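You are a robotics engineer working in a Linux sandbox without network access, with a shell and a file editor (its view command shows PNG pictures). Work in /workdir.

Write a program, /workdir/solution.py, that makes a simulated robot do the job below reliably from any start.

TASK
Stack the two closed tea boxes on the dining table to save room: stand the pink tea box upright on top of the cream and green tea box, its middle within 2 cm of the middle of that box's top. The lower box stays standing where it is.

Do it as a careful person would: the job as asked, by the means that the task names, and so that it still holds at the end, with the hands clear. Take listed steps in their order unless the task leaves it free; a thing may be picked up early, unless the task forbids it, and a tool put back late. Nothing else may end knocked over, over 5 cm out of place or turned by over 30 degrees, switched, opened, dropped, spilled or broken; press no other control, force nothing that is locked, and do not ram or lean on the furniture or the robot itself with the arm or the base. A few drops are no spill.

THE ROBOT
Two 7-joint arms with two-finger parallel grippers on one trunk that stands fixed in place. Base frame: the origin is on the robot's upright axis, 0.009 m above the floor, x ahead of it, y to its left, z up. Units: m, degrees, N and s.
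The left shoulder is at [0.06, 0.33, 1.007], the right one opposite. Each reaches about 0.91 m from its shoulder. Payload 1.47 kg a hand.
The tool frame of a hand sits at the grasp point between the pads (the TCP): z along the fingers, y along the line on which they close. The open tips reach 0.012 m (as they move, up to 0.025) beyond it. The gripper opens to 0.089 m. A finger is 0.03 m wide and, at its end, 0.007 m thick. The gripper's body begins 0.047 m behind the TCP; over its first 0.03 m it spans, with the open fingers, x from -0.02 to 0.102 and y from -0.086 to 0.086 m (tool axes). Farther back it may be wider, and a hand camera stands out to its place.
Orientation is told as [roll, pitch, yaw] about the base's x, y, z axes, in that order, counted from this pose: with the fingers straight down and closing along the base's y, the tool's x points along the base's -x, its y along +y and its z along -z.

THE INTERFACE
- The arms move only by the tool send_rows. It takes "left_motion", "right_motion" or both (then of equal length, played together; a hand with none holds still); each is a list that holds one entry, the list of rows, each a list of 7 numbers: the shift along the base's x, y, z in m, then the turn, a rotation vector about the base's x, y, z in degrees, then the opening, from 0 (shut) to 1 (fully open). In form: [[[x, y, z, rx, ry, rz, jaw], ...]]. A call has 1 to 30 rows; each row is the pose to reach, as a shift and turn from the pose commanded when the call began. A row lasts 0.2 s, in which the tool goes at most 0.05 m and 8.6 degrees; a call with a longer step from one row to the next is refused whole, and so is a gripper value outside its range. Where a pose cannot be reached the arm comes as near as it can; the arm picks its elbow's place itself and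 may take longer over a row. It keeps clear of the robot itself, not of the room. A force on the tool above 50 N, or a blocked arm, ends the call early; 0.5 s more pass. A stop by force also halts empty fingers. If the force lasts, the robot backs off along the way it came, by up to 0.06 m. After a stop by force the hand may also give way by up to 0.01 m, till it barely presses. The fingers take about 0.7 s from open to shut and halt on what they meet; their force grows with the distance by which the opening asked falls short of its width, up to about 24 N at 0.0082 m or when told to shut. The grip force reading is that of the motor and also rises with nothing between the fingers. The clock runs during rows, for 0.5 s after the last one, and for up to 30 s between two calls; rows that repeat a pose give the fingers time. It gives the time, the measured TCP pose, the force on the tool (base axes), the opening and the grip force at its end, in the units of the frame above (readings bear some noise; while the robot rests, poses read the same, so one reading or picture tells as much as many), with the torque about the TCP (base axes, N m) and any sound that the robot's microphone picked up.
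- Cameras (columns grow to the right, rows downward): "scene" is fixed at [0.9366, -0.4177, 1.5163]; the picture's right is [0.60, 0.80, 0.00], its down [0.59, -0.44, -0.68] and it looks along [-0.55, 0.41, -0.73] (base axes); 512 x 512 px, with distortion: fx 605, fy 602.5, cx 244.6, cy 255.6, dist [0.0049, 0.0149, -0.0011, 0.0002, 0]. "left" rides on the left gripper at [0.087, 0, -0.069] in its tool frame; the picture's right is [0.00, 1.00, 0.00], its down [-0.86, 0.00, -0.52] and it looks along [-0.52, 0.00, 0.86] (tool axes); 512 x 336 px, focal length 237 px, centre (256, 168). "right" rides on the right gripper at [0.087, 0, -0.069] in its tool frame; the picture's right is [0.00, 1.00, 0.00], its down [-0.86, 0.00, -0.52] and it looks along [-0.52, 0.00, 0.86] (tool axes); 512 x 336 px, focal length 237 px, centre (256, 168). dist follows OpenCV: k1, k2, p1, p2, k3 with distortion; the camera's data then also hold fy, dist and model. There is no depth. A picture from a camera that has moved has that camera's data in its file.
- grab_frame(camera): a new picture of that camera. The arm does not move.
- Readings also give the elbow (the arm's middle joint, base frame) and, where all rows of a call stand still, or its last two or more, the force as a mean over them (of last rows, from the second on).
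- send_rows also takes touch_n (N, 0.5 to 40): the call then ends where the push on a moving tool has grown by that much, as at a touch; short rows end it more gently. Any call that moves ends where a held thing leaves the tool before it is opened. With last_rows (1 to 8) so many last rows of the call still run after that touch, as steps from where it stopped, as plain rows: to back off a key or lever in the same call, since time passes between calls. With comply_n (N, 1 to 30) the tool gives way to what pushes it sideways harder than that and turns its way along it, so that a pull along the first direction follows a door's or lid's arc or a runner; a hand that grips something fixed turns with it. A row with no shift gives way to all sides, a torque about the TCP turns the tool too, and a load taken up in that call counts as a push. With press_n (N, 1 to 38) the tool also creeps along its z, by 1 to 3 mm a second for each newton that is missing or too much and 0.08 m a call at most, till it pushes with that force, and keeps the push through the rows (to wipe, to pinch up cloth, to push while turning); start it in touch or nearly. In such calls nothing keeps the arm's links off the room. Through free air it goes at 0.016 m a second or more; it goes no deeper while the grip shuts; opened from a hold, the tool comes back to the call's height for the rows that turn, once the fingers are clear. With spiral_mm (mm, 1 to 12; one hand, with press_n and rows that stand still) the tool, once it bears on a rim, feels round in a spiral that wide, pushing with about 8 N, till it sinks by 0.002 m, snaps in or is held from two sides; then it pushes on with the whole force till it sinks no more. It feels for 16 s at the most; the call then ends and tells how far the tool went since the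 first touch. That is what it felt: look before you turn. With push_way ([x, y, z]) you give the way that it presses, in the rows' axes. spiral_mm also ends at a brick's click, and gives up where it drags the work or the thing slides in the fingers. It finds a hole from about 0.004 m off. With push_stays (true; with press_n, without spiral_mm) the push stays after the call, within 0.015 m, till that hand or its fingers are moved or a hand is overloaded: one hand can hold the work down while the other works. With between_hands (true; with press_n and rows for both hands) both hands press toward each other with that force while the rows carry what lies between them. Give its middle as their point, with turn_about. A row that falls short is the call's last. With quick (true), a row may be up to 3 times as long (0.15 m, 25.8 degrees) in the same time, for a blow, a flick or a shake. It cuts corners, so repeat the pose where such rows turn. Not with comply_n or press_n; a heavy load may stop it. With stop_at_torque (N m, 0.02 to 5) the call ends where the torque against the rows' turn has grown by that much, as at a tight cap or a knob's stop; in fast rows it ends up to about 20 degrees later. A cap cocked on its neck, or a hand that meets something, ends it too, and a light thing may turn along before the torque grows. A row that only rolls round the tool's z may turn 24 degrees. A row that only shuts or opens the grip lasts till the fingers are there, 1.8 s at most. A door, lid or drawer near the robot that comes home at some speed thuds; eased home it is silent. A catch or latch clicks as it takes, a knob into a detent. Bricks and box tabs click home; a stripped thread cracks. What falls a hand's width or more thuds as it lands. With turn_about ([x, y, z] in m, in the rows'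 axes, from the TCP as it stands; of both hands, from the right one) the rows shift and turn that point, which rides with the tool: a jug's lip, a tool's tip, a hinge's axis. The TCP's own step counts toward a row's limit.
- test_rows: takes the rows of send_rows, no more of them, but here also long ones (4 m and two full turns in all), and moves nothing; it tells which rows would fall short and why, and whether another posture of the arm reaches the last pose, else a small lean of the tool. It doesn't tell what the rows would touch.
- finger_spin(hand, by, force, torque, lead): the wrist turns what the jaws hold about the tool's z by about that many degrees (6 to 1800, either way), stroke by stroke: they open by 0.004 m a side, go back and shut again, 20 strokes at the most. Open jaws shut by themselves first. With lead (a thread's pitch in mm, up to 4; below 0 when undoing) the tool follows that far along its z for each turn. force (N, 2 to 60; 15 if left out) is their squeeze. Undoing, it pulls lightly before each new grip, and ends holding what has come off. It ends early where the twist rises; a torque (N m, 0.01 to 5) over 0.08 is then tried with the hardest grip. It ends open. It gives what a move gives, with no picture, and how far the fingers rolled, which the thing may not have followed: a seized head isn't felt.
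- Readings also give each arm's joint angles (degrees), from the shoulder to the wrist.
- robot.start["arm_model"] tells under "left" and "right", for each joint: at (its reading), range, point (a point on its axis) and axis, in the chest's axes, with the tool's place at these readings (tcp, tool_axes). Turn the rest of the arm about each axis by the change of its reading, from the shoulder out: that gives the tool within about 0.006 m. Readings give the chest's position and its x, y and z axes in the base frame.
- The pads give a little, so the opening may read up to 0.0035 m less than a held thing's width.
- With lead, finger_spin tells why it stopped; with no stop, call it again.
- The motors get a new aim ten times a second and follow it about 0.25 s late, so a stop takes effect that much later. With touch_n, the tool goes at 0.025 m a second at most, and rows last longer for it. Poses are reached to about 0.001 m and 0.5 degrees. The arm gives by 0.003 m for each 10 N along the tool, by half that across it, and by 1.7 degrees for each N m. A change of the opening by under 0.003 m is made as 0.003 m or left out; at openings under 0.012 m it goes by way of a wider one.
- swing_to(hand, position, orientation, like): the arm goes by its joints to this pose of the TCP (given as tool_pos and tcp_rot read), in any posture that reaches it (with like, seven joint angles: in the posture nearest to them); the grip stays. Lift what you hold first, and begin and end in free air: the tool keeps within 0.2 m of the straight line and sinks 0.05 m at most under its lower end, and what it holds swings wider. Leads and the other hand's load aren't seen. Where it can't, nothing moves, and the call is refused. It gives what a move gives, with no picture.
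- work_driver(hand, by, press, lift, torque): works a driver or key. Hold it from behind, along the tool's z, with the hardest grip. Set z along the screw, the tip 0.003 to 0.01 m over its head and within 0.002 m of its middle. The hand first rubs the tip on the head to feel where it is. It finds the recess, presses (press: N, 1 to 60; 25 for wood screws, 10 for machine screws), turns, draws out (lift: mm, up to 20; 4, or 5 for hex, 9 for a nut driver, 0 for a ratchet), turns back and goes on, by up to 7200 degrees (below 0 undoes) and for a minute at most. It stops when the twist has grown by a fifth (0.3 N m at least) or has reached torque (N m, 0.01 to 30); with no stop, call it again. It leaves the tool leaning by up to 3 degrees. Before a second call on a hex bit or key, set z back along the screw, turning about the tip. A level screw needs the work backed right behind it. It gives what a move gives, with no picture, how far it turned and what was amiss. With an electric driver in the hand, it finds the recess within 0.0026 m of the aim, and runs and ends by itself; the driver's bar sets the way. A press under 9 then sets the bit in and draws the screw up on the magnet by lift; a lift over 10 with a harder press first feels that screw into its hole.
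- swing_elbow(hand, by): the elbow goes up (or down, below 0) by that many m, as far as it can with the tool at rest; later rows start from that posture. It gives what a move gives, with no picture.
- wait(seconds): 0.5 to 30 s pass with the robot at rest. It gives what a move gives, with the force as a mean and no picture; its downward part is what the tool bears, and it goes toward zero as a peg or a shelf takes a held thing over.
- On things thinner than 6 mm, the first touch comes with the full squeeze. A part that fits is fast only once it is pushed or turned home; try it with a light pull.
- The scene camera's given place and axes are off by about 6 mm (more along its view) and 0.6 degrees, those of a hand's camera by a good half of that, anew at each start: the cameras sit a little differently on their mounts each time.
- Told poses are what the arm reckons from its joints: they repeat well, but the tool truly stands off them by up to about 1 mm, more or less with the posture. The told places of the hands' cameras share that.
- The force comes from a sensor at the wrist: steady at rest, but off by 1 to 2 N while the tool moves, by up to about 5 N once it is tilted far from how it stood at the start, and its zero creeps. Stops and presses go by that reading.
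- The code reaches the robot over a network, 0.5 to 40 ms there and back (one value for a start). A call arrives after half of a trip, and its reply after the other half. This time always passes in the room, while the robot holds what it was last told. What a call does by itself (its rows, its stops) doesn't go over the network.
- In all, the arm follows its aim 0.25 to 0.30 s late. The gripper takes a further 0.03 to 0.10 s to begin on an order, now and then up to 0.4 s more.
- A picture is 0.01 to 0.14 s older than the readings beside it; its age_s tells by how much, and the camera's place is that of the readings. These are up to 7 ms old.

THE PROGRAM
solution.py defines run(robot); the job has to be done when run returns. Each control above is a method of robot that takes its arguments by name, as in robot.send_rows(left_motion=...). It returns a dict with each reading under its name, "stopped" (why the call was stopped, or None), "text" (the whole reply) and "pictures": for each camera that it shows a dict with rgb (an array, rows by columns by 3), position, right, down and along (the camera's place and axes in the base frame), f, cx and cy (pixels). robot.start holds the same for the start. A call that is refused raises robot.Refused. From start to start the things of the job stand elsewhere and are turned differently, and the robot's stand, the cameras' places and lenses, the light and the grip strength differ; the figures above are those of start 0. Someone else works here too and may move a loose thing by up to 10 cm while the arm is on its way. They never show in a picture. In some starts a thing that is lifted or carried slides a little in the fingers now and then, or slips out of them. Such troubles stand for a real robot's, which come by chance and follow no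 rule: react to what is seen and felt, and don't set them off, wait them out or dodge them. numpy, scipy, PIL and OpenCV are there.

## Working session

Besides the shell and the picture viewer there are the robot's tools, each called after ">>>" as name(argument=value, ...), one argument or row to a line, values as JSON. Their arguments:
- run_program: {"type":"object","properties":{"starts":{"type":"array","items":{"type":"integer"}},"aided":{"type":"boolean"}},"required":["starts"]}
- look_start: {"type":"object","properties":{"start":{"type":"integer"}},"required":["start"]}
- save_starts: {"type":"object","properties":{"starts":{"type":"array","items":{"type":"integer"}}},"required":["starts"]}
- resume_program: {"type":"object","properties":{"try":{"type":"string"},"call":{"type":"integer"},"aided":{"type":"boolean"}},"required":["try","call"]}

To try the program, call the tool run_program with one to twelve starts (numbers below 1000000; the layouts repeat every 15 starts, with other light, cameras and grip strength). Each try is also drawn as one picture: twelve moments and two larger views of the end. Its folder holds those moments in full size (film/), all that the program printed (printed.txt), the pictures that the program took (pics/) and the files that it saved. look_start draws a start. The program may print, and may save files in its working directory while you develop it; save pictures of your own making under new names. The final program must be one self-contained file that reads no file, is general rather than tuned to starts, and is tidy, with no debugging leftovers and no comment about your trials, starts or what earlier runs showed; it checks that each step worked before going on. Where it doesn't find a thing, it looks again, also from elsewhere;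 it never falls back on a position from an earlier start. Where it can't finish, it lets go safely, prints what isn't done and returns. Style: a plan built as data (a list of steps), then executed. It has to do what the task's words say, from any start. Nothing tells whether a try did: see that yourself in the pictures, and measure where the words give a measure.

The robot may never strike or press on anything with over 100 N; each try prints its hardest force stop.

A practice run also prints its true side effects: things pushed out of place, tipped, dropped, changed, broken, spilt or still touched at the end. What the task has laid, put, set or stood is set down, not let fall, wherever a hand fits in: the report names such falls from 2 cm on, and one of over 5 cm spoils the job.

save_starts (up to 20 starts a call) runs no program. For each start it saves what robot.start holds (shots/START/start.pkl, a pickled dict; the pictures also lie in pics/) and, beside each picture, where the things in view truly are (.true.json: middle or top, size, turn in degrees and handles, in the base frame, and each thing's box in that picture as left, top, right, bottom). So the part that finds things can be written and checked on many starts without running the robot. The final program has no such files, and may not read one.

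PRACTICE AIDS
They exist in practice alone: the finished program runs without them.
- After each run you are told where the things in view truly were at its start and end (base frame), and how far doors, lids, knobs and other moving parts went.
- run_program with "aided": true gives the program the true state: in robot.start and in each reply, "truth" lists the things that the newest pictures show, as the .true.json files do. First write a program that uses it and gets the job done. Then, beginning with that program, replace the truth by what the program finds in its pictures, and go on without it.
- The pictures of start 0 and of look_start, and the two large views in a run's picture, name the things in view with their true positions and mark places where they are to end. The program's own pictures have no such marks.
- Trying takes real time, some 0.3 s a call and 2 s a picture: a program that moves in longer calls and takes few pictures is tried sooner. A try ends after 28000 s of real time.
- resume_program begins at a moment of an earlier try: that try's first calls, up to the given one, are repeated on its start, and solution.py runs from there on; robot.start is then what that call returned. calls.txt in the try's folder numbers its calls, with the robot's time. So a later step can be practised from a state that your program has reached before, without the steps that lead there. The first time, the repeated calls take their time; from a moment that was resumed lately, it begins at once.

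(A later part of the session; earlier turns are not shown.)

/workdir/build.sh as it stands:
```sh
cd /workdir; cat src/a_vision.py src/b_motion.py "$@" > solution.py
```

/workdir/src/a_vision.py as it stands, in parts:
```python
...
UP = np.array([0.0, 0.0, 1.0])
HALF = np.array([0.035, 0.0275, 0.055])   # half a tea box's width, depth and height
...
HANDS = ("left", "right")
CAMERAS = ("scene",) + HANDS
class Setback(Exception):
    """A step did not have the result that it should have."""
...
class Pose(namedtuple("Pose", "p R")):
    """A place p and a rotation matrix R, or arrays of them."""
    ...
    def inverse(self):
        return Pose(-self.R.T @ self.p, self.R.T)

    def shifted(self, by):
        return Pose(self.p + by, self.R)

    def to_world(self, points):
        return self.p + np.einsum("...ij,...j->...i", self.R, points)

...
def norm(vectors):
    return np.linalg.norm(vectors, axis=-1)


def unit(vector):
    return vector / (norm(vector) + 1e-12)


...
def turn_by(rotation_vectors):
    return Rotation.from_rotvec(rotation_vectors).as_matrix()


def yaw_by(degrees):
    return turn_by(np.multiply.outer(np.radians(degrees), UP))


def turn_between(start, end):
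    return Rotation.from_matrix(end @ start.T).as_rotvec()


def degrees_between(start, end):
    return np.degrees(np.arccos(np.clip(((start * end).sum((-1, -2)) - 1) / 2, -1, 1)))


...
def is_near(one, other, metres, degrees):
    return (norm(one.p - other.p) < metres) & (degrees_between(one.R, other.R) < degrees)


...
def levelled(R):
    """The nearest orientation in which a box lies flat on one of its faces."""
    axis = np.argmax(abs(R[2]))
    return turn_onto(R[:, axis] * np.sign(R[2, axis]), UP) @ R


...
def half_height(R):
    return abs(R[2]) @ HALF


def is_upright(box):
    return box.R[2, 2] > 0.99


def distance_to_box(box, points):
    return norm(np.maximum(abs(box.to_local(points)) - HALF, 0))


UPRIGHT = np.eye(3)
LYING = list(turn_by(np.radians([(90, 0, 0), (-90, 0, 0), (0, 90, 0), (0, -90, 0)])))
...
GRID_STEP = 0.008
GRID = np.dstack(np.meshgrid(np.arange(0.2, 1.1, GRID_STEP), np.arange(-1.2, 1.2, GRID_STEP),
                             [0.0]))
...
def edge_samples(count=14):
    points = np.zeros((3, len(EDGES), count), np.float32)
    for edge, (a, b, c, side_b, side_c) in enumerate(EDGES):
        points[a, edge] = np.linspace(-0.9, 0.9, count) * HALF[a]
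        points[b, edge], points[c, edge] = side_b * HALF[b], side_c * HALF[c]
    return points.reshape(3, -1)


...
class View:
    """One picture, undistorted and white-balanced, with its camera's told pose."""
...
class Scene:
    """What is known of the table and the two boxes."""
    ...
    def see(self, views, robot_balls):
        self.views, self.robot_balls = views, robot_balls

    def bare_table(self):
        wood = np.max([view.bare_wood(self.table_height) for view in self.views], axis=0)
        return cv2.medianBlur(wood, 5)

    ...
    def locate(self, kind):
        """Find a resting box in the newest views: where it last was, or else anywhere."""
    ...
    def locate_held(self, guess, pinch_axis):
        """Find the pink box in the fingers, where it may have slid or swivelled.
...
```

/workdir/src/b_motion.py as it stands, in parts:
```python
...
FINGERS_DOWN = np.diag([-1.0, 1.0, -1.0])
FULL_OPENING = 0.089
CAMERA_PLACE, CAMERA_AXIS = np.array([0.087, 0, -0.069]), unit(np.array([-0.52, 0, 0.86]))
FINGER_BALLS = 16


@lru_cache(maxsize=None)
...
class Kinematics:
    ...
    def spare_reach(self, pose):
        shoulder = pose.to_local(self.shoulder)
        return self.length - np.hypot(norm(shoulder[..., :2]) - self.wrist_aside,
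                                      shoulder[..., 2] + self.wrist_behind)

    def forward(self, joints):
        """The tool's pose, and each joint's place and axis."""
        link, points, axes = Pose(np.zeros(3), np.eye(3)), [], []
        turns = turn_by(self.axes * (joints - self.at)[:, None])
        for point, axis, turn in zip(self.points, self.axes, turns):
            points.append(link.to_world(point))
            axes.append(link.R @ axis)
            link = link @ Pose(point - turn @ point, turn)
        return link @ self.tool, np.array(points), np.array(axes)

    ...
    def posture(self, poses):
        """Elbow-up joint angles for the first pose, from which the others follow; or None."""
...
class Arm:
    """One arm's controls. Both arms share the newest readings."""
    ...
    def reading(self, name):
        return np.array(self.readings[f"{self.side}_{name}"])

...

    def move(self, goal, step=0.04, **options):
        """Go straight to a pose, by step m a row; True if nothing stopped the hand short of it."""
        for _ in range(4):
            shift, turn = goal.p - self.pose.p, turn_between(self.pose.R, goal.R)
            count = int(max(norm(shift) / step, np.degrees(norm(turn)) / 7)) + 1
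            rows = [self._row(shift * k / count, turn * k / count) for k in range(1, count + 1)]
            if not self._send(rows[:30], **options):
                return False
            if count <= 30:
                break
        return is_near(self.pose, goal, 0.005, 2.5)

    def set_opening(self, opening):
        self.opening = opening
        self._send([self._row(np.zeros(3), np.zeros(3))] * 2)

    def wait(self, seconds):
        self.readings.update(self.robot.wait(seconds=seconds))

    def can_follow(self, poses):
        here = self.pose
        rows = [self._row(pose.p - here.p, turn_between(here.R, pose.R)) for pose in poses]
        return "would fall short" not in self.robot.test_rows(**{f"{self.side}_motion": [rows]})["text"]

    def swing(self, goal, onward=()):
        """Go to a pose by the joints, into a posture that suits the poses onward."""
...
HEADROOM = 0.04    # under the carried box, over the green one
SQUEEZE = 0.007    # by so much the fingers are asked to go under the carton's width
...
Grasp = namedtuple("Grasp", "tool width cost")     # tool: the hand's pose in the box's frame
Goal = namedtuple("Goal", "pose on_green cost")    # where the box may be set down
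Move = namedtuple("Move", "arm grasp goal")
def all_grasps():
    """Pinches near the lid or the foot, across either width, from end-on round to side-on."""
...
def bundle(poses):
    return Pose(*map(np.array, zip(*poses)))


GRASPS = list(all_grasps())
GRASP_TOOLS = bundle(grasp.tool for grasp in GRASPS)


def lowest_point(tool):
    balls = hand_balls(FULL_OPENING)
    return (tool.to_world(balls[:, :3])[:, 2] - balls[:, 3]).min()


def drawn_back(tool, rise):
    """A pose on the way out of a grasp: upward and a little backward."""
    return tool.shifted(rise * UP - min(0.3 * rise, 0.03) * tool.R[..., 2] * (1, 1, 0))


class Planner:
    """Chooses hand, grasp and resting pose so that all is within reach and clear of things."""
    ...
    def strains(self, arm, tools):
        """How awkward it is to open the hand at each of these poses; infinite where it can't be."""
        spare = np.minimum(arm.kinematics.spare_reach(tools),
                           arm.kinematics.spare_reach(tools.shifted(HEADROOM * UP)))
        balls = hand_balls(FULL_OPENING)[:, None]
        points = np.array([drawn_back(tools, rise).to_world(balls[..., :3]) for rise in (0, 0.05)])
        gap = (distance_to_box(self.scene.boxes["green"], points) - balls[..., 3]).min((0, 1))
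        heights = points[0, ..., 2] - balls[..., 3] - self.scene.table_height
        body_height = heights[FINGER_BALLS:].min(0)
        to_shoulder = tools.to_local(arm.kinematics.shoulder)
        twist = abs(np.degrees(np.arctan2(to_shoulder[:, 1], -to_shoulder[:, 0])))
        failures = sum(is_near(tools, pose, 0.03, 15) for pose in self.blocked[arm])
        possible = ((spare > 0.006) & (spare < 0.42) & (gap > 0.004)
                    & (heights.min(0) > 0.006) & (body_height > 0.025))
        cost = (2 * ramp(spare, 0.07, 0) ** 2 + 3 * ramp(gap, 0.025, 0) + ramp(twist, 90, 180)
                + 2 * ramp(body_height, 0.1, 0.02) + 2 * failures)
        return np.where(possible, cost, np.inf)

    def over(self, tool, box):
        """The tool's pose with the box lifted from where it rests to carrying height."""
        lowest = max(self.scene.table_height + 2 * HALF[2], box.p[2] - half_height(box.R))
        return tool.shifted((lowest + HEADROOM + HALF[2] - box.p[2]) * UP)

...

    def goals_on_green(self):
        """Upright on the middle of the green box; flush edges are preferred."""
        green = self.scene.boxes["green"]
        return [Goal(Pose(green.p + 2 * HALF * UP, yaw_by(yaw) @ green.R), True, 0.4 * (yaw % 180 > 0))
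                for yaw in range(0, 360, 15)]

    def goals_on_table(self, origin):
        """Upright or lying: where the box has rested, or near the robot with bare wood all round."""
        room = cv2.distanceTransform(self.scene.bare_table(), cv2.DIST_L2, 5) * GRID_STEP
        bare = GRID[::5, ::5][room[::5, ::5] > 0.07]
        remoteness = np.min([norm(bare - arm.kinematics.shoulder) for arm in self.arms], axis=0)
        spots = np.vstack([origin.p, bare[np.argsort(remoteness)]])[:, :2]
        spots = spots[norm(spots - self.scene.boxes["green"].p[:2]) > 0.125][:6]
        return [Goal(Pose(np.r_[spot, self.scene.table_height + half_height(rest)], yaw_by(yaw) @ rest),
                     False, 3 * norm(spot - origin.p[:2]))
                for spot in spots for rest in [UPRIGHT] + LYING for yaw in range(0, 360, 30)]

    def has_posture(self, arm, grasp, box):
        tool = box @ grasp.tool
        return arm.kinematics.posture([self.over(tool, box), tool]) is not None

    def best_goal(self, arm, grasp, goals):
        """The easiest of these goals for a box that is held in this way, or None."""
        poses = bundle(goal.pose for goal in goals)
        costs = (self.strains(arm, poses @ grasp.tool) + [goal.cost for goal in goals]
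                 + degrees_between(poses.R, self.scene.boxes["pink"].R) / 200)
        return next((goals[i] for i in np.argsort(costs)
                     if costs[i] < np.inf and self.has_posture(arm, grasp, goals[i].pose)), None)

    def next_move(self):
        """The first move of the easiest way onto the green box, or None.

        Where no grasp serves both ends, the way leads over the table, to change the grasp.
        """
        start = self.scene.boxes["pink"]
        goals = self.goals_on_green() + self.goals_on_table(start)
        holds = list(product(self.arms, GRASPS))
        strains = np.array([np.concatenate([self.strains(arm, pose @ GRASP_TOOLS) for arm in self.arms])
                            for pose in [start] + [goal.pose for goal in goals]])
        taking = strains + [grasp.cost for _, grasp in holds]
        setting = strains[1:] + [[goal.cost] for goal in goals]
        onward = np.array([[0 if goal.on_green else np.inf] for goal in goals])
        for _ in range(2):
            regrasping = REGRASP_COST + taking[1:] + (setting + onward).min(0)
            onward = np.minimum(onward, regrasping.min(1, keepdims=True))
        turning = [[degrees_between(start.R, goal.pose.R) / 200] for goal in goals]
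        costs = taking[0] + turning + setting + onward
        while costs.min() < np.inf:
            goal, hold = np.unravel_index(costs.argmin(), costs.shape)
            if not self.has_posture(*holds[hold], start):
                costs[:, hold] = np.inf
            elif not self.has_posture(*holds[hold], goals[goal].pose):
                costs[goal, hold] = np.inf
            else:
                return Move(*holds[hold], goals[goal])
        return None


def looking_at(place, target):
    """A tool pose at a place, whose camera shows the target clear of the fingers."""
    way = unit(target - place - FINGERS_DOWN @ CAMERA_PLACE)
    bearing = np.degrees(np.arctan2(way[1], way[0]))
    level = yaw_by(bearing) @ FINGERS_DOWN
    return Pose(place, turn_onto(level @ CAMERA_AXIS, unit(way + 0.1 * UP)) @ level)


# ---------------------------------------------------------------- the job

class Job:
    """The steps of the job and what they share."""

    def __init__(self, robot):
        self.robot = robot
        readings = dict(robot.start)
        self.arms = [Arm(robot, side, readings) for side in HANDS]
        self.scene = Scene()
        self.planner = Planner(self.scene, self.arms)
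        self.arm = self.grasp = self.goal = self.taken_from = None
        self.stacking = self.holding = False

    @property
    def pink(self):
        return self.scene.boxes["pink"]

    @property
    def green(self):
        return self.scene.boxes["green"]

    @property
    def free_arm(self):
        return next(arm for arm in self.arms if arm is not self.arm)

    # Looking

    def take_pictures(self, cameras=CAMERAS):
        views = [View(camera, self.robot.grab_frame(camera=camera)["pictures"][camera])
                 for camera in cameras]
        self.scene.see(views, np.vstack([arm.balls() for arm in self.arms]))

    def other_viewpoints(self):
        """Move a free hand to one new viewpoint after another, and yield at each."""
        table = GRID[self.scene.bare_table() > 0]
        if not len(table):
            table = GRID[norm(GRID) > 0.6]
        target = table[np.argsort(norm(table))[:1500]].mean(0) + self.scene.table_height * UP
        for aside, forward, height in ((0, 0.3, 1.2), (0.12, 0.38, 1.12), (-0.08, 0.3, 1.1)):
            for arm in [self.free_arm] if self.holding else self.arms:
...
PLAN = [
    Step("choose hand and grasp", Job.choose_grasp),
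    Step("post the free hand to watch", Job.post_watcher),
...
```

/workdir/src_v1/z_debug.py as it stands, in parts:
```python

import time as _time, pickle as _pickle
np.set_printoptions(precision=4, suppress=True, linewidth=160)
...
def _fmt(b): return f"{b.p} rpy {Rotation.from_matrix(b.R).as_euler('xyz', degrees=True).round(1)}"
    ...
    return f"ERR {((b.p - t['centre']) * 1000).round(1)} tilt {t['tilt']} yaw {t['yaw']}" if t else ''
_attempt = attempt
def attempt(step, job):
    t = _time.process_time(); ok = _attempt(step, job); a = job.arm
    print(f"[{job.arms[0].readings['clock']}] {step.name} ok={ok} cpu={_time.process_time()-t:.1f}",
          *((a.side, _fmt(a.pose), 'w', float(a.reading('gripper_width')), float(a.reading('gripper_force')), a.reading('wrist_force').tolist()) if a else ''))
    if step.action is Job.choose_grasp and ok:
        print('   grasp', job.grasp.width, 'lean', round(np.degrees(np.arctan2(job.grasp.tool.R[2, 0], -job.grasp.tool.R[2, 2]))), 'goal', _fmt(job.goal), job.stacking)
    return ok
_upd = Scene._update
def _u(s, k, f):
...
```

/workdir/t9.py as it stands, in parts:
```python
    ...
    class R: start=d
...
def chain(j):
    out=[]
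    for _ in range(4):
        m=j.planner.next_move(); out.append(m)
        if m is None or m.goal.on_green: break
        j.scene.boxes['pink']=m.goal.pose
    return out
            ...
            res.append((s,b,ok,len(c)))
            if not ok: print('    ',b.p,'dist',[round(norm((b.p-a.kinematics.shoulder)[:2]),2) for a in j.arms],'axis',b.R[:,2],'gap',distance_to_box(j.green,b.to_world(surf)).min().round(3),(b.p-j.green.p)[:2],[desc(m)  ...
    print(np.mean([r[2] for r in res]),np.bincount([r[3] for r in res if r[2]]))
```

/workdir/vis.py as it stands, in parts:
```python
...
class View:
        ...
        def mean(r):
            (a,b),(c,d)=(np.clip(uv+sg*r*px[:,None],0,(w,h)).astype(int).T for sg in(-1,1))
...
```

```bash
cd /workdir && python3 - <<'E'
b=open('src/b_motion.py').read()
def rep(x,y,n=1):
    global b
    assert b.count(x)>=1,x
    b=b.replace(x,y)
rep('''    def forward(self, joints):''','''    def raised(self, pose, rise):
        """A pose so much higher, and nearer to the shoulder if it has to be."""
        pose = pose.shifted(rise * UP)
        inward = 0.002 * unit((self.shoulder - pose.p) * (1, 1, 0))
        return next((pose.shifted(k * inward) for k in range(60)
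                     if self.spare_reach(pose.shifted(k * inward)) > SPARE_REACH), pose)

    def forward(self, joints):''')
rep('''FINGER_BALLS = 16
''','''FINGER_BALLS = 16
SPARE_REACH = 0.006   # the arm is never stretched further than to this much short of straight
''')
rep('(spare > 0.006)','(spare > SPARE_REACH)')
rep('''    def set_opening(self, opening):''','''    def follow(self, route):
        return all(is_near(self.pose, pose, 0.003, 1.5) or self.move(pose) for pose in route)

    def set_opening(self, opening):''')
rep('def move(self, goal, step=0.04, **options):','def move(self, goal, step=0.025, **options):')
i=b.index('    def over(self, tool, box):'); j=b.index('    def goals_on_green')
b=b[:i]+'''    def over(self, arm, tool, box):
        """The tool's pose with the box lifted from where it rests to carrying height."""
        lowest = max(self.scene.table_height + 2 * HALF[2], box.p[2] - half_height(box.R))
        return arm.kinematics.raised(tool, lowest + HEADROOM + HALF[2] - box.p[2])

    def hover(self, arm, tool):
        """A pose above a grasp, high enough to swing to and from."""
        tops = [box.p[2] + half_height(box.R) for box in self.scene.boxes.values()]
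        rise = max(0, max(tops, default=0) + 0.075 - lowest_point(tool))
        return arm.kinematics.raised(drawn_back(tool, rise), 0)

    def route(self, arm, end, extra=0.0):
        """Up, across and down to a pose, with all of the hand passing over the things on the table."""
        start = arm.pose
        shift, turn = end.p - start.p, turn_between(start.R, end.R)
        lowest = min(lowest_point(Pose(start.p + part * shift, turn_by(part * turn) @ start.R))
                     for part in np.linspace(0, 1, 13))
        rise = extra + max(0, self.scene.table_height + 2 * HALF[2] + HEADROOM / 2 - lowest)
        return [arm.kinematics.raised(start, rise), arm.kinematics.raised(end, rise), end]

'''+b[j:]
rep('arm.kinematics.posture([self.over(tool, box), tool])','arm.kinematics.posture([self.over(arm, tool, box), tool])')
i=b.index('# ---------------------------------------------------------------- the job')
b=b[:i]+'''# ---------------------------------------------------------------- the job

class Job:
    """The steps of the job and what they share."""

    def __init__(self, robot):
        self.robot = robot
        readings = dict(robot.start)
        self.arms = [Arm(robot, side, readings) for side in HANDS]
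        self.scene = Scene()
        self.planner = Planner(self.scene, self.arms)
        self.arm = self.grasp = self.goal = self.taken_from = None
        self.holding = self.done = False

    @property
    def pink(self):
        return self.scene.boxes["pink"]

    @property
    def green(self):
        return self.scene.boxes["green"]

    @property
    def free_arm(self):
        return next(arm for arm in self.arms if arm is not self.arm)

    # Looking

    def take_pictures(self):
        views = [View(camera, self.robot.grab_frame(camera=camera)["pictures"][camera])
                 for camera in CAMERAS]
        self.scene.see(views, np.vstack([arm.balls() for arm in self.arms]))

    def other_viewpoints(self):
        """Move a free hand to one new viewpoint after another, and yield at each."""
        table = GRID[self.scene.bare_table() > 0]
        if not len(table):
            table = GRID[norm(GRID) > 0.6]
        target = table[np.argsort(norm(table))[:1500]].mean(0) + self.scene.table_height * UP
        for aside, forward, height in ((0, 0.3, 1.2), (0.12, 0.38, 1.12), (-0.08, 0.3, 1.1)):
            for arm in [self.free_arm] if self.holding else self.arms:
                x, y, _ = arm.kinematics.shoulder
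                place = np.array([x + forward, y + aside * np.sign(y), height])
                self.withdraw(arm)
                if arm.swing(looking_at(place, target)):
                    yield

    def find(self, kind):
        """Locate a resting box in the newest pictures, or failing that from elsewhere."""
        if self.scene.locate(kind):
            return
        for _ in self.other_viewpoints():
            self.take_pictures()
            if self.scene.locate(kind):
                return
        raise Setback(f"the {kind} box is not to be seen")

    def grip_holds(self):
        width = self.arm.reading("gripper_width")
        return abs(width - self.grasp.width) < 0.008 and width > self.arm.opening + 0.001

    def check_grip(self):
        if not self.grip_holds():
            raise Setback("the pink box is not in the fingers")

    def look_while_holding(self):
        """See how the pink box now sits in the fingers and where the green one stands."""
        self.check_grip()
        self.take_pictures()
        tool = self.arm.pose
        if not self.scene.locate_held(tool @ self.grasp.tool.inverse(), tool.R[:, 1]):
            self.arm.wait(0.5)
            raise Setback("the pink box is not to be seen in the fingers")
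        self.grasp = self.grasp._replace(tool=self.pink.inverse() @ tool)
        self.find("green")
        if self.goal.on_green:
            self.follow_green()

    def follow_green(self):
        """Keep the goal on the green box; where that has moved, choose the yaw anew."""
        pose = Pose(self.green.p + 2 * HALF * UP, self.goal.pose.R)
        goal = self.goal._replace(pose=pose)
        if (norm(pose.p - self.goal.pose.p) > 0.02
                or self.arm.kinematics.spare_reach(pose @ self.grasp.tool) < SPARE_REACH):
            goal = self.planner.best_goal(self.arm, self.grasp, self.planner.goals_on_green())
        if goal is None:
            raise Setback("the green box can't be reached with this grasp")
        self.goal = goal

    def stack_error(self):
        """From the middle of the green box's top to the middle of the pink box's foot."""
        return self.pink.to_world(-HALF * UP) - self.green.to_world(HALF * UP)

    def is_clear(self, arm):
        balls = arm.balls()
        return all((distance_to_box(box, balls[:, :3]) - balls[:, 3]).min() > 0.02
                   for box in (self.pink, self.green))

    # Moving

    def withdraw(self, arm):
        """Raise an open hand into free air."""
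        arm.follow([self.planner.hover(arm, arm.pose)])

    def give_up_on(self, tool, why):
        """Make the planner shun a pose that the hand did not get to."""
        self.planner.blocked[self.arm].append(tool)
        raise Setback(why)

    def above(self, goal):
        return self.planner.over(self.arm, goal.pose @ self.grasp.tool, goal.pose)

    def carry_to(self, goal):
        """Take the held box over a goal: straight if the arm can, else by a higher swing."""
        arm, tool = self.arm, goal.pose @ self.grasp.tool
        route = self.planner.route(arm, self.above(goal))
        if arm.can_follow(route + [tool]):
            arrived = arm.follow(route)
        else:
            up, across, down = self.planner.route(arm, self.above(goal), extra=0.06)
            arrived = arm.follow([up]) and arm.swing(across, [down, tool]) and arm.follow([down])
        self.check_grip()
        return arrived

    def lower_onto(self, box):
        """Lower the held box toward a pose until it bears on something; True if it does."""
        tool, last_stop = box @ self.grasp.tool, np.inf
        for _ in range(8):
            height = self.arm.pose.p[2] - tool.p[2]
            if height > 0.02:
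                free = self.arm.move(tool.shifted(0.012 * UP), step=0.004, touch_n=3)
            else:
                free = self.arm.move(tool.shifted(-0.015 * UP), step=0.002, touch_n=2.5)
            height = self.arm.pose.p[2] - tool.p[2]
            if (free and height < 0) or not self.grip_holds():
                return False
            if not free:
                if last_stop - height < 0.003 or abs(height) < 0.004:
                    return True
                last_stop = height
        return False

    def raise_box(self):
        """Bring the held box up to where it clears the green one."""
        held = self.arm.pose @ self.grasp.tool.inverse()
        rise = self.green.p[2] + HALF[2] + HEADROOM - (held.p[2] - half_height(held.R))
        raised = rise < 0.01 or self.arm.follow([self.arm.kinematics.raised(self.arm.pose, rise)])
        self.check_grip()
        return raised

    # Steps

    def survey(self):
        self.take_pictures()
        self.find("green")
        self.find("pink")
        error = self.stack_error()
        self.done = (is_upright(self.pink) and norm(error[:2]) < 0.013 and abs(error[2]) < 0.015
                     and all(self.is_clear(arm) for arm in self.arms))

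    def choose_move(self):
        move = self.planner.next_move()
        if move is None:
            raise Setback("no grasp within reach leads to the stack")
        self.arm, self.grasp, self.goal = move

    def post_watcher(self):
        """Put the free hand out of the way, where its camera shows both boxes from the side."""
        watcher = self.free_arm
        side = np.sign(watcher.kinematics.shoulder[1])
        busy = [self.arm.kinematics.shoulder, self.arm.pose.p]
        for box in (self.pink, self.goal.pose):
            busy += [box.p, (box @ self.grasp.tool).to_world(-0.2 * UP)]
        y = side * min(max(side * place[1] for place in busy) + 0.32, 0.6)
        place = np.array([0.35, y, self.scene.table_height + 0.37])
        post = looking_at(place, (self.pink.p + 2 * self.green.p) / 3 + HALF * UP)
        if not is_near(watcher.pose, post, 0.06, 15):
            self.withdraw(watcher)
            if not watcher.swing(post):
                watcher.move(Pose(place, watcher.pose.R))
        if side * (y - watcher.pose.p[1]) > 0.12:
            raise Setback("the free hand is still in the way")

    def hover_over_pink(self):
        tool = self.pink @ self.grasp.tool
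        onward = [tool, self.planner.over(self.arm, tool, self.pink)]
        if not (self.arm.swing(self.planner.hover(self.arm, tool), onward)
                and self.arm.can_follow(onward)):
            self.give_up_on(tool, "the arm does not get to the chosen grasp")

    def look_closely(self):
        pink, green = self.pink, self.green
        self.survey()
        if not is_near(pink, self.pink, 0.02, 8) or norm(green.p - self.green.p) > 0.02:
            raise Setback("a box is not where it was seen before")

    def reach_round_pink(self):
        expected, tool = self.pink, self.pink @ self.grasp.tool
        rise = max(0.06, self.scene.table_height + 2 * HALF[2] + 0.015 - lowest_point(tool))
        if not (self.arm.follow([self.arm.kinematics.raised(drawn_back(tool, rise), 0)])
                and self.arm.move(tool, step=0.005, touch_n=4)):
            self.give_up_on(tool, "the hand was stopped on its way down")
        self.take_pictures()
        if not (self.scene.locate("pink") and is_near(expected, self.pink, 0.01, 6)):
            raise Setback("the pink box is not between the fingers")
        if not is_near(expected, self.pink, 0.002, 1.5):
            self.arm.move(self.pink @ self.grasp.tool, step=0.004, touch_n=4)

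    def grip(self):
        self.taken_from, self.holding = self.pink, True
        self.arm.set_opening(self.grasp.width + 0.006)
        self.arm.set_opening(self.grasp.width - SQUEEZE)
        self.check_grip()

    def lift(self):
        lifted = self.arm.move(self.planner.over(self.arm, self.arm.pose, self.pink), step=0.02)
        self.look_while_holding()
        if not (lifted and self.raise_box()):
            raise Setback("the hand did not get up to carrying height")

    def carry(self):
        """Bring the box over its goal, and correct until the pictures show it there."""
        for _ in range(6):
            if not (self.raise_box() and self.carry_to(self.goal)):
                self.give_up_on(self.goal.pose @ self.grasp.tool, "the hand did not get over the goal")
            self.look_while_holding()
            wanted = self.above(self.goal)
            if (norm((self.arm.pose.p - wanted.p)[:2]) < 0.006
                    and degrees_between(self.arm.pose.R, wanted.R) < 4):
                return
        raise Setback("the pink box does not stay over its goal")

    def set_down(self):
        for _ in range(4):
            bears = self.lower_onto(self.goal.pose)
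            self.look_while_holding()
            error = self.pink.p - self.goal.pose.p
            if (bears and norm(error[:2]) < 0.008 and abs(error[2]) < 0.01
                    and degrees_between(self.pink.R, levelled(self.pink.R)) < 6):
                return
            self.carry()
        raise Setback("the pink box does not come to rest at its goal")

    def let_go(self):
        self.arm.set_opening(self.grasp.width + 0.006)
        self.arm.set_opening(FULL_OPENING)
        self.holding = False
        self.withdraw(self.arm)
        if not self.is_clear(self.arm):
            raise Setback("the hand is not clear of the boxes")

    def check_result(self):
        self.arm.wait(1.0)
        self.survey()
        if self.goal.on_green and not self.done:
            raise Setback("the pink box does not stand on the middle of the green one")

    # After a setback

    def put_back(self):
        """Set the held box down on the table: where it was taken, or on another free spot."""
        goals = self.planner.goals_on_table(self.taken_from)
        goal = self.planner.best_goal(self.arm, self.grasp, goals)
        if not (self.raise_box() and goal and self.carry_to(goal) and self.lower_onto(goal.pose)):
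            held = self.arm.pose @ self.grasp.tool.inverse()
            self.lower_onto(held.shifted((self.scene.table_height + half_height(held.R) - held.p[2]) * UP))

    def let_go_safely(self):
        if self.holding:
            if self.grip_holds():
                attempt(Step("put the pink box back on the table", Job.put_back), self)
            self.arm.set_opening(FULL_OPENING)
            self.holding = False
        if self.arm:
            self.withdraw(self.arm)


Step = namedtuple("Step", "name action")

PLAN = [
    Step("find both tea boxes", Job.survey),
    Step("choose hand, grasp and goal", Job.choose_move),
    Step("post the free hand to watch", Job.post_watcher),
    Step("hover over the pink box", Job.hover_over_pink),
    Step("look at both boxes from near by", Job.look_closely),
    Step("reach round the pink box", Job.reach_round_pink),
    Step("grip the pink box", Job.grip),
    Step("lift the pink box", Job.lift),
    Step("carry the pink box over its goal", Job.carry),
    Step("set the pink box down", Job.set_down),
    Step("let go and clear the hand", Job.let_go),
    Step("check the result", Job.check_result),
]
RECOVERY = Step("let go safely", Job.let_go_safely)
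ROUNDS = 10


def attempt(step, job):
    try:
        step.action(job)
    except (Setback, job.robot.Refused) as trouble:
        print(f"Could not {step.name}: {trouble}.")
        return False
    return True


def run(robot):
    job = Job(robot)
    for _ in range(ROUNDS):
        for step in PLAN:
            if not attempt(step, job):
                attempt(RECOVERY, job)
                break
            if job.done:
                print(f"Done: the pink box stands on the green one, "
                      f"{1000 * norm(job.stack_error()[:2]):.0f} mm from the middle of its top.")
                return
    print("Not done: the pink tea box does not stand on the middle of the cream and green one.")
'''
rep('''                     False, 3 * norm(spot - origin.p[:2]))''','''                     False, 3 * norm(spot - origin.p[:2]) + (0 if rest is UPRIGHT else 2))''')
open('src/b_motion.py','w').write(b)
z=open('src/z_debug.py').read()
z=z.replace("Job.choose_grasp","Job.choose_move").replace("_fmt(job.goal), job.stacking","_fmt(job.goal.pose), job.goal.on_green, 'pinch z', job.grasp.tool.p[2].round(3)")
z=z.replace("import time as _time, pickle as _pickle","import time as _time, pickle as _pickle, warnings as _w\n_w.filterwarnings('ignore','Gimbal')")
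open('src/z_debug.py','w').write(z)
E
cat src/a_vision.py src/b_motion.py > cur.py; sh build.sh src/z_debug.py; time python3 t9.py 10 | grep -v upright | sed 's/np.float64//g'
```

```text
     [ 0.695 -0.116  0.766] dist [(0.78), (0.67)] axis [ 0.469 -0.883  0.   ] gap 0.008 [-0.066 -0.036] ['NONE']
     [ 0.69  -0.062  0.766] dist [(0.74), (0.68)] axis [0.407 0.913 0.   ] gap 0.008 [-0.071  0.018] ['NONE']
     [ 0.732 -0.046  0.768] dist [(0.77), (0.73)] axis [ 0.38  -0.925  0.   ] gap 0.015 [-0.067 -0.047] ['NONE']
     [ 0.821 -0.144  0.762] dist [(0.9), (0.78)] axis [-0.162 -0.987  0.   ] gap 0.115 [0.193 0.005] ['NONE']
     [ 0.638 -0.069  0.762] dist [(0.7), (0.63)] axis [ 0.975 -0.223  0.   ] gap 0.01 [0.01 0.08] ['NONE']
     [0.752 0.07  0.785] dist [(0.74), (0.8)] axis [0.219 0.976 0.   ] gap 0.048 [0.118 0.084] ['NONE']
     [ 0.882 -0.114  0.774] dist [(0.93), (0.85)] axis [-0.959  0.282  0.   ] gap 0.019 [0.116 0.037] ['NONE']
     [ 0.817 -0.049  0.774] dist [(0.85), (0.81)] axis [-0.247  0.969  0.   ] gap 0.027 [0.051 0.102] ['NONE']
     [ 0.86  -0.02   0.766] dist [(0.87), (0.86)] axis [-0.304 -0.953  0.   ] gap 0.072 [0.094 0.131] ['NONE']
     [ 0.845 -0.066  0.774] dist [(0.88), (0.83)] axis [-0.216 -0.976  0.   ] gap 0.023 [0.079 0.085] ['NONE']
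     [ 0.868 -0.044  0.766] dist [(0.89), (0.86)] axis [0.582 0.813 0.   ] gap 0.057 [0.102 0.107] ['NONE']
     [ 0.834 -0.028  0.774] dist [(0.85), (0.83)] axis [-0.049  0.999  0.   ] gap 0.051 [0.068 0.123] ['NONE']
     [0.762 0.087 0.766] dist [(0.74), (0.82)] axis [ 0.838 -0.546  0.   ] gap 0.003 [0.077 0.035] ['NONE']
     [ 0.778 -0.206  0.78 ] dist [(0.9), (0.73)] axis [ 0.01 -1.    0.  ] gap 0.08 [ 0.029 -0.179] ['NONE']
     [ 0.719 -0.036  0.778] dist [(0.75), (0.72)] axis [-0.828  0.561  0.   ] gap 0.009 [0.059 0.053] ['NONE']
0.9 [  0 129   6]
real	1m59.089s
user	1m59.064s
sys	0m0.079s
```

>>> resume_program(
  try="010_start14",
  call=24,
)

```text
start 14: the program ran to its end; ended at 42 s after 30 calls; force stops 0; side effects: lotus box tipped; picture: runs/011_start14/film.png
truly, at the start (base frame, m): lotus tea box middle [0.749, 0.19, 0.798], turned 34.0 degrees; jasmine tea box middle [0.66, -0.089, 0.798], turned 109.0 degrees
truly, at the end (base frame, m): lotus tea box middle [0.765, -0.029, 0.778], turned 61.0 degrees; jasmine tea box middle [0.66, -0.089, 0.798], turned 109.0 degrees; chilli salt jar lid middle [0.894, 0.034, 0.826], turned -129.0 degrees; chilli salt jar middle [0.894, 0.034, 0.787], turned -129.0 degrees; tissue packet middle [0.809, -0.157, 0.763], turned -45.0 degrees; celadon tea cup middle [0.949, -0.089, 0.765], turned -129.0 degrees
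Could not choose hand, grasp and goal: no grasp within reach leads to the stack.
Could not choose hand, grasp and goal: no grasp within reach leads to the stack.
Could not choose hand, grasp and goal: no grasp within reach leads to the stack.
Could not choose hand, grasp and goal: no grasp within reach leads to the stack.
Could not choose hand, grasp and goal: no grasp within reach leads to the stack.
Could not choose hand, grasp and goal: no grasp within reach leads to the stack.
Could not choose hand, grasp and goal: no grasp within reach leads to the stack.
Could not choose hand, grasp and goal: no grasp within reach leads to the stack.
Could not choose hand, grasp and goal: no grasp within reach leads to the stack.
Could not choose hand, grasp and goal: no grasp within reach leads to the stack.
Not done: the pink tea box does not stand on the middle of the cream and green one.
```

```bash
cd /workdir && cat > src/x_drag.py <<'E'

def run(robot):
    j=Job(robot); j.survey(); a=j.arms[0]; j.arm=a
    print(_fmt(j.pink))
    way=j.pink.p-a.kinematics.shoulder
    R=yaw_by(np.degrees(np.arctan2(way[1],way[0]))-15)@turn_by(np.radians([0,-35,0]))@yaw_by(180)@FINGERS_DOWN
    tool=Pose(j.pink.p+half_height(j.pink.R)*UP-0.02*R[:,2],R)
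    print(R,j.planner.strains(a,bundle([tool])))
    a.set_opening(0.0)
    print(a.move(tool.shifted(0.04*UP)))
    print(a.move(tool.shifted(-0.01*UP),step=0.003,touch_n=2),a.pose.p-tool.p,a.reading('wrist_force'))
    print(a.move(a.pose.shifted(np.array([-0.02,0.08,0])),step=0.006,press_n=3,push_way=[0,0,-1]),a.pose.p-tool.p,a.reading('wrist_force'))
    print(a.readings['text'])
    j.withdraw(a); j.survey(); print(_fmt(j.pink))
E
sh build.sh src/z_debug.py src/x_drag.py
```

```text
(no output)
```

>>> resume_program(
  try="010_start14",
  call=24,
)

```text
start 14: the program ran to its end; ended at 44 s after 11 calls; force stops 0; side effects: lotus box tipped; picture: runs/012_start14/film.png
truly, at the start (base frame, m): lotus tea box middle [0.749, 0.19, 0.798], turned 34.0 degrees; jasmine tea box middle [0.66, -0.089, 0.798], turned 109.0 degrees
truly, at the end (base frame, m): lotus tea box middle [0.746, 0.045, 0.778], turned -22.0 degrees; jasmine tea box middle [0.66, -0.089, 0.798], turned 109.0 degrees; chilli salt jar lid middle [0.894, 0.034, 0.826], turned -129.0 degrees; chilli salt jar middle [0.894, 0.034, 0.787], turned -129.0 degrees; tissue packet middle [0.809, -0.157, 0.763], turned -45.0 degrees; celadon tea cup middle [0.949, -0.089, 0.765], turned -129.0 degrees; celadon tea cup middle [0.993, -0.035, 0.765], turned -129.0 degrees; wiping cloth middle [0.917, 0.31, 0.746], its own corners [[0.876, 0.448, 0.746], [0.781, 0.276, 0.746], [0.954, 0.178, 0.746], [1.05, 0.351, 0.746]], 100% lying open; celadon tea cup middle [1.003, -0.133, 0.765], turned -129.0 degrees; celadon tea cup middle [1.047, -0.079, 0.765], turned -129.0 degrees; banana middle [1.111, 0.161, 0.761]
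     saw green [ 0.6594 -0.0901  0.797 ] rpy [  0.    0.  108.8] s0.85 l0.81 r0.71 
     saw pink [ 0.7643 -0.0274  0.7786] rpy [31.8 90.   0. ] s0.87 l0.95 
[ 0.7643 -0.0274  0.7786] rpy [31.8 90.   0. ]
[[ 0.6096 -0.6679  0.4269]
 [-0.5471 -0.7442 -0.3831]
 [ 0.5736 -0.     -0.8192]] [1.5576]
True
     ! 38.9 [ 0.7555 -0.0197  0.8412] [ 0.  -0.5  0.5] ['stopped in row 12 (left hand): the force on the tool changed by as much as was asked']
False [-0.0003  0.0001  0.0112] [ 0.  -0.5  0.5]
True [-0.0201  0.0797  0.0103] [ 0.3 -1.6  3. ]
clock: 42.2
left_tool_pos: [0.7357, 0.0599, 0.8403]
left_tcp_rot: [-0.2, 35.1, 138.1]
left_wrist_force: [0.3, -1.6, 3.0]
left_wrist_torque: [0.04, 0.0, 0.05]
left_gripper_width: 0.0
left_gripper_force: 22.2
left_joint angles: [-1.9, 45.2, 26.2, 93.0, -7.7, 13.5, -22.8]
left_elbow: [0.3019, 0.3149, 1.1799]
right_tool_pos: [0.35, -0.4112, 1.1088]
right_tcp_rot: [0.2, -35.4, 43.8]
right_wrist_force: [-0.6, 0.6, -0.4]
right_wrist_torque: [-0.06, -0.1, -0.08]
right_gripper_width: 0.0888
right_gripper_force: 0.0
right_joint angles: [-27.1, -44.6, -10.0, 138.3, 28.1, 79.6, 97.8]
right_elbow: [-0.0939, -0.2612, 1.2518]
left joints allow a turn about the tool's z of: [190.0, -240.0]
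chest position: [-0.0002, -0.0, 1.0072]
chest axes: [[1.0, 0.0, 0.0001], [0.0, 1.0, 0.0], [-0.0001, 0.0, 1.0]]
     saw green [ 0.66   -0.0901  0.7997] rpy [  0.    0.  108.6] s0.86 l0.65 r0.73 
     saw pink [0.7448 0.0412 0.7832] rpy [35.2 90.   0. ] s0.86 
[0.7448 0.0412 0.7832] rpy [35.2 90.   0. ]
```

```bash
cd /workdir && python3 - <<'E'
b=open('src/b_motion.py').read()
def rep(x,y,n=1):
    global b
    assert b.count(x)>=1,x
    b=b.replace(x,y)
i=b.index('    def goals_on_table'); j=b.index('    def has_posture')
b=b[:i]+'''    def remoteness(self, place):
        return min(norm(place - arm.kinematics.shoulder) for arm in self.arms)

    def free_spots(self, box, margin):
        """Places on the table with nothing but bare wood, or this box, for a margin all round."""
        table = GRID + self.scene.table_height * UP
        free = self.scene.bare_table() | (distance_to_box(box, table) < 0.015)
        room = cv2.distanceTransform(free, cv2.DIST_L2, 5) * GRID_STEP
        return list(table[::4, ::4][room[::4, ::4] > margin])

    def goals_on_table(self, origin):
        """Upright or lying: where the box has rested, or on the free spots nearest to the robot."""
        spots = [np.r_[origin.p[:2], self.scene.table_height]]
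        spots += sorted(self.free_spots(origin, 0.07), key=self.remoteness)
        spots = [spot for spot in spots if norm((spot - self.scene.boxes["green"].p)[:2]) > 0.125]
        return [Goal(Pose(spot + half_height(rest) * UP, yaw_by(yaw) @ rest), False,
                     3 * norm((spot - origin.p)[:2]) + (0 if rest is UPRIGHT else 2))
                for spot in spots[:12:2] for rest in [UPRIGHT] + LYING for yaw in range(0, 360, 30)]

'''+b[j:]
rep('''                return Move(*holds[hold], goals[goal])
        return None
''','''                return Move(*holds[hold], goals[goal])
        return None

    def dragging_move(self):
        """For a fallen box that no grasp reaches: a slide under the fingertips to a better place."""
        box, green = self.scene.boxes["pink"], self.scene.boxes["green"]
        outline = box.to_world(edge_samples().T)
        gap = min(distance_to_box(green, outline).min(), 0.015)
        tools = FINGERTIP_POSES.shifted(box.p + half_height(box.R) * UP)
        moves = []
        for spot in self.free_spots(box, 0.05):
            shift = (spot - box.p) * (1, 1, 0)
            if not 0.03 < norm(shift) < 0.2:
                continue
            way, end = np.linspace(0 * shift, shift, 9), box.shifted(shift)
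            if distance_to_box(green, outline + way[:, None]).min() < gap:
                continue
            taking = min(self.strains(arm, end @ GRASP_TOOLS).min() for arm in self.arms)
            goal = Goal(end, False, min(taking, 12) + 15 * self.remoteness(end.p) + 5 * norm(shift))
            for arm in self.arms:
                costs = sum(self.strains(arm, tools.shifted(part)) for part in way[::4]) / 2
                tool = Pose(tools.p[costs.argmin()], tools.R[costs.argmin()])
                moves.append(Move(arm, Grasp(box.inverse() @ tool, 0, costs.min()), goal))
        moves.sort(key=lambda move: move.grasp.cost + move.goal.cost)
        return next((move for move in moves if move.grasp.cost < np.inf
                     and self.has_posture(move.arm, move.grasp, box)), None)
''')
rep('''GRASPS = list(all_grasps())
GRASP_TOOLS = bundle(grasp.tool for grasp in GRASPS)
''','''def all_fingertip_poses():
    """Poses in which the tips of the shut fingers bear on the origin from above."""
    for yaw, lean in product(range(0, 360, 15), (10, 25, 40, 55)):
        R = yaw_by(yaw) @ turn_by(np.radians([0, lean, 0])) @ FINGERS_DOWN
        yield Pose(-R @ (-0.014, 0, 0.024), R)


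GRASPS = list(all_grasps())
GRASP_TOOLS = bundle(grasp.tool for grasp in GRASPS)
FINGERTIP_POSES = bundle(all_fingertip_poses())
''')
rep('''    def put_back(self):''','''    def choose_drag(self):
        move = None if is_upright(self.pink) else self.planner.dragging_move()
        if move is None:
            raise Setback("the pink box can't be dragged to a better place")
        self.arm, self.grasp, self.goal = move

    def drag(self):
        arm, tool = self.arm, self.pink @ self.grasp.tool
        arm.set_opening(0.0)
        arm.follow([drawn_back(tool, 0.03)])
        for _ in range(3):
            if arm.pose.p[2] > tool.p[2] + 0.006:
                arm.move(tool.shifted(-0.012 * UP), step=0.003, touch_n=2)
        if not is_near(arm.pose, tool, 0.01, 5):
            self.give_up_on(tool, "the fingertips did not meet the top of the box")
        arm.move(arm.pose.shifted((self.goal.pose.p - self.pink.p) * (1, 1, 0)),
                 step=0.007, press_n=3, push_way=[0, 0, -1])

    def check_drag(self):
        before = self.pink
        self.survey()
        if is_near(before, self.pink, 0.015, 10):
            self.give_up_on(before @ self.grasp.tool, "the pink box did not follow the fingertips")

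    def put_back(self):''')
rep('''        if self.arm:
            self.withdraw(self.arm)
''','''        if self.arm:
            self.withdraw(self.arm)
            if self.arm.opening < FULL_OPENING:
                self.arm.set_opening(FULL_OPENING)
''')
i=b.index('Step = namedtuple(')
b=b[:i]+'''Step = namedtuple("Step", "name action remedy", defaults=[()])   # remedy: steps for when it fails

LET_GO_SAFELY = Step("let go safely", Job.let_go_safely)
APPROACH = [
    Step("post the free hand to watch", Job.post_watcher),
    Step("hover over the pink box", Job.hover_over_pink),
    Step("look at both boxes from near by", Job.look_closely),
]
DRAG_FREE = [
    Step("choose where to drag the pink box", Job.choose_drag),
    *APPROACH,
    Step("drag the pink box", Job.drag),
    LET_GO_SAFELY,
    Step("check the drag", Job.check_drag),
]
PLAN = [
    Step("find both tea boxes", Job.survey),
    Step("choose hand, grasp and goal", Job.choose_move, remedy=DRAG_FREE),
    *APPROACH,
    Step("reach round the pink box", Job.reach_round_pink),
    Step("grip the pink box", Job.grip),
    Step("lift the pink box", Job.lift),
    Step("carry the pink box over its goal", Job.carry),
    Step("set the pink box down", Job.set_down),
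    Step("let go and clear the hand", Job.let_go),
    Step("check the result", Job.check_result),
]
ROUNDS = 12


def execute(steps, job):
    """Take the steps in their order, until one fails or the job is done."""
    for step in steps:
        try:
            step.action(job)
        except (Setback, job.robot.Refused) as trouble:
            print(f"Could not {step.name}: {trouble}.")
            execute(step.remedy, job)
            return
        if job.done:
            return


def run(robot):
    job = Job(robot)
    for _ in range(ROUNDS):
        execute(PLAN, job)
        if job.done:
            print(f"Done: the pink box stands on the green one, "
                  f"{1000 * norm(job.stack_error()[:2]):.0f} mm from the middle of its top.")
            return
        execute([LET_GO_SAFELY], job)
    print("Not done: the pink tea box does not stand on the middle of the cream and green one.")
'''
rep('''attempt(Step("put the pink box back on the table", Job.put_back), self)''','''execute([Step("put the pink box back on the table", Job.put_back)], self)''')
open('src/b_motion.py','w').write(b)

z=open('src/z_debug.py').read()
i=z.index('_attempt = attempt'); j=z.index('_upd = Scene._update')
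z=z[:i]+'''_execute = execute
def _wrap(step):
    def action(job):
        t = _time.process_time(); ok = False
        try:
            _hook(job, step); step.action(job); ok = True
        finally:
            a = job.arm
            print(f"[{job.arms[0].readings['clock']}] {step.name} ok={ok} cpu={_time.process_time()-t:.1f}",
                  *((a.side, _fmt(a.pose), 'w', float(a.reading('gripper_width')), float(a.reading('gripper_force')), a.reading('wrist_force').tolist()) if a else ''))
            if step.name.startswith('choose') and ok:
                print('   grasp', job.grasp.width, 'lean', round(np.degrees(np.arctan2(job.grasp.tool.R[2, 0], -job.grasp.tool.R[2, 2]))), 'goal', _fmt(job.goal.pose), job.goal.on_green, 'pinch z', job.grasp.tool.p[2].round(3))
    return step._replace(action=action)
def execute(steps, job): _execute([_wrap(s) for s in steps], job)
def _hook(job, step): pass
'''+z[j:]
open('src/z_debug.py','w').write(z)
t=open('t9.py').read()
t=t.replace("m=j.planner.next_move(); out.append(m)","m=j.planner.next_move() or j.planner.dragging_move(); out.append(m)").replace("range(4):\n        m=","range(5):\n        m=")
t=t.replace("if not ok: print","if not ok or len(c)>1: print")
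open('t9.py','w').write(t)
E
cat src/a_vision.py src/b_motion.py > cur.py; sh build.sh src/z_debug.py; time python3 t9.py 10 | grep -v upright | sed 's/np.float64//g'
```

```text
     [ 0.695 -0.116  0.766] dist [(0.78), (0.67)] axis [ 0.469 -0.883  0.   ] gap 0.008 [-0.066 -0.036] ['l w0 foot lean145->lie', 'r w0.055 lid lean80->G']
     [ 0.69  -0.062  0.766] dist [(0.74), (0.68)] axis [0.407 0.913 0.   ] gap 0.008 [-0.071  0.018] ['l w0 lid lean115->lie', 'r w0.055 lid lean80->G']
     [ 0.732 -0.046  0.768] dist [(0.77), (0.73)] axis [ 0.38  -0.925  0.   ] gap 0.015 [-0.067 -0.047] ['r w0 foot lean-65->lie', 'r w0.07 lid lean80->G']
     [ 0.76  -0.041  0.774] dist [(0.79), (0.76)] axis [ 0.825 -0.565  0.   ] gap 0.03 [-0.072 -0.064] ['l w0.07 foot lean120->lie', 'r w0.07 lid lean80->G']
     [ 0.821 -0.144  0.762] dist [(0.9), (0.78)] axis [-0.162 -0.987  0.   ] gap 0.115 [0.193 0.005] ['r w0 lid lean-35->lie', 'r w0.07 lid lean-60->G']
     [ 0.809 -0.144  0.77 ] dist [(0.89), (0.77)] axis [ 0.617 -0.787  0.   ] gap 0.091 [0.181 0.005] ['l w0.055 foot lean140->lie', 'r w0.055 lid lean-80->G']
     [ 0.638 -0.069  0.762] dist [(0.7), (0.63)] axis [ 0.975 -0.223  0.   ] gap 0.01 [0.01 0.08] ['l w0 lid lean115->lie', 'l w0.07 foot lean100->G']
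     [0.703 0.07  0.785] dist [(0.69), (0.76)] axis [ 0.874 -0.486  0.   ] gap 0.037 [0.069 0.084] ['r w0.055 foot lean140->lie', 'r w0.055 lid lean90->G']
     [0.752 0.07  0.785] dist [(0.74), (0.8)] axis [0.219 0.976 0.   ] gap 0.048 [0.118 0.084] ['l w0 lid lean-50->lie', 'r w0.055 foot lean90->G']
     [0.643 0.081 0.785] dist [(0.63), (0.71)] axis [1.    0.012 0.   ] gap 0.024 [0.009 0.095] ['r w0.055 foot lean120->lie', 'r w0.055 lid lean90->G']
     [0.736 0.018 0.776] dist [(0.74), (0.76)] axis [0.701 0.713 0.   ] gap 0.025 [ 0.065 -0.067] ['r w0.055 foot lean130->lie', 'l w0.055 lid lean-70->G']
     [ 0.882 -0.114  0.774] dist [(0.93), (0.85)] axis [-0.959  0.282  0.   ] gap 0.019 [0.116 0.037] ['r w0 lid lean-50->lie', 'l w0.055 lid lean-70->G']
     [ 0.817 -0.049  0.774] dist [(0.85), (0.81)] axis [-0.247  0.969  0.   ] gap 0.027 [0.051 0.102] ['l w0 lid lean-35->lie', 'l w0.055 lid lean70->G']
     [ 0.86  -0.02   0.766] dist [(0.87), (0.86)] axis [-0.304 -0.953  0.   ] gap 0.072 [0.094 0.131] ['r w0 lid lean-35->lie', 'r w0.07 lid lean-70->G']
     [ 0.845 -0.066  0.774] dist [(0.88), (0.83)] axis [-0.216 -0.976  0.   ] gap 0.023 [0.079 0.085] ['r w0 lid lean-50->lie', 'r w0.055 lid lean-70->G']
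     [ 0.868 -0.044  0.766] dist [(0.89), (0.86)] axis [0.582 0.813 0.   ] gap 0.057 [0.102 0.107] ['l w0 foot lean145->lie', 'r w0.07 lid lean100->G']
     [ 0.834 -0.028  0.774] dist [(0.85), (0.83)] axis [-0.049  0.999  0.   ] gap 0.051 [0.068 0.123] ['l w0 lid lean-35->lie', 'r w0.055 lid lean90->G']
     [0.762 0.087 0.766] dist [(0.74), (0.82)] axis [ 0.838 -0.546  0.   ] gap 0.003 [0.077 0.035] ['l w0 lid lean115->lie', 'l w0.055 lid lean90->G']
     [ 0.778 -0.206  0.78 ] dist [(0.9), (0.73)] axis [ 0.01 -1.    0.  ] gap 0.08 [ 0.029 -0.179] ['r w0 foot lean130->lie', 'r w0.055 lid lean70->G']
     [ 0.838 -0.08   0.763] dist [(0.88), (0.82)] axis [0.707 0.707 0.   ] gap 0.061 [ 0.081 -0.105] ['r w0.07 foot lean130->lie', 'r w0.07 lid lean90->G']
     [ 0.719 -0.036  0.778] dist [(0.75), (0.72)] axis [-0.828  0.561  0.   ] gap 0.009 [0.059 0.053] ['r w0 foot lean-65->lie', 'l w0.055 lid lean-70->G']
1.0 [  0 129  21]
real	2m12.480s
user	2m12.313s
sys	0m0.065s
```

>>> resume_program(
  try="010_start14",
  call=24,
)

```text
start 14: the program ran to its end; ended at 91 s after 55 calls; force stops 0; side effects: none; picture: runs/013_start14/film.png
truly, at the start (base frame, m): lotus tea box middle [0.749, 0.19, 0.798], turned 34.0 degrees; jasmine tea box middle [0.66, -0.089, 0.798], turned 109.0 degrees
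truly, at the end (base frame, m): lotus tea box middle [0.659, -0.089, 0.908], turned -71.0 degrees; jasmine tea box middle [0.661, -0.089, 0.798], turned 109.0 degrees; chilli salt jar lid middle [0.894, 0.034, 0.826], turned -129.0 degrees; tissue packet middle [0.809, -0.157, 0.763], turned -45.0 degrees; chilli salt jar middle [0.894, 0.034, 0.787], turned -129.0 degrees; celadon tea cup middle [0.949, -0.089, 0.765], turned -129.0 degrees
Could not choose hand, grasp and goal: no grasp within reach leads to the stack.
Done: the pink box stands on the green one, 4 mm from the middle of its top.
```

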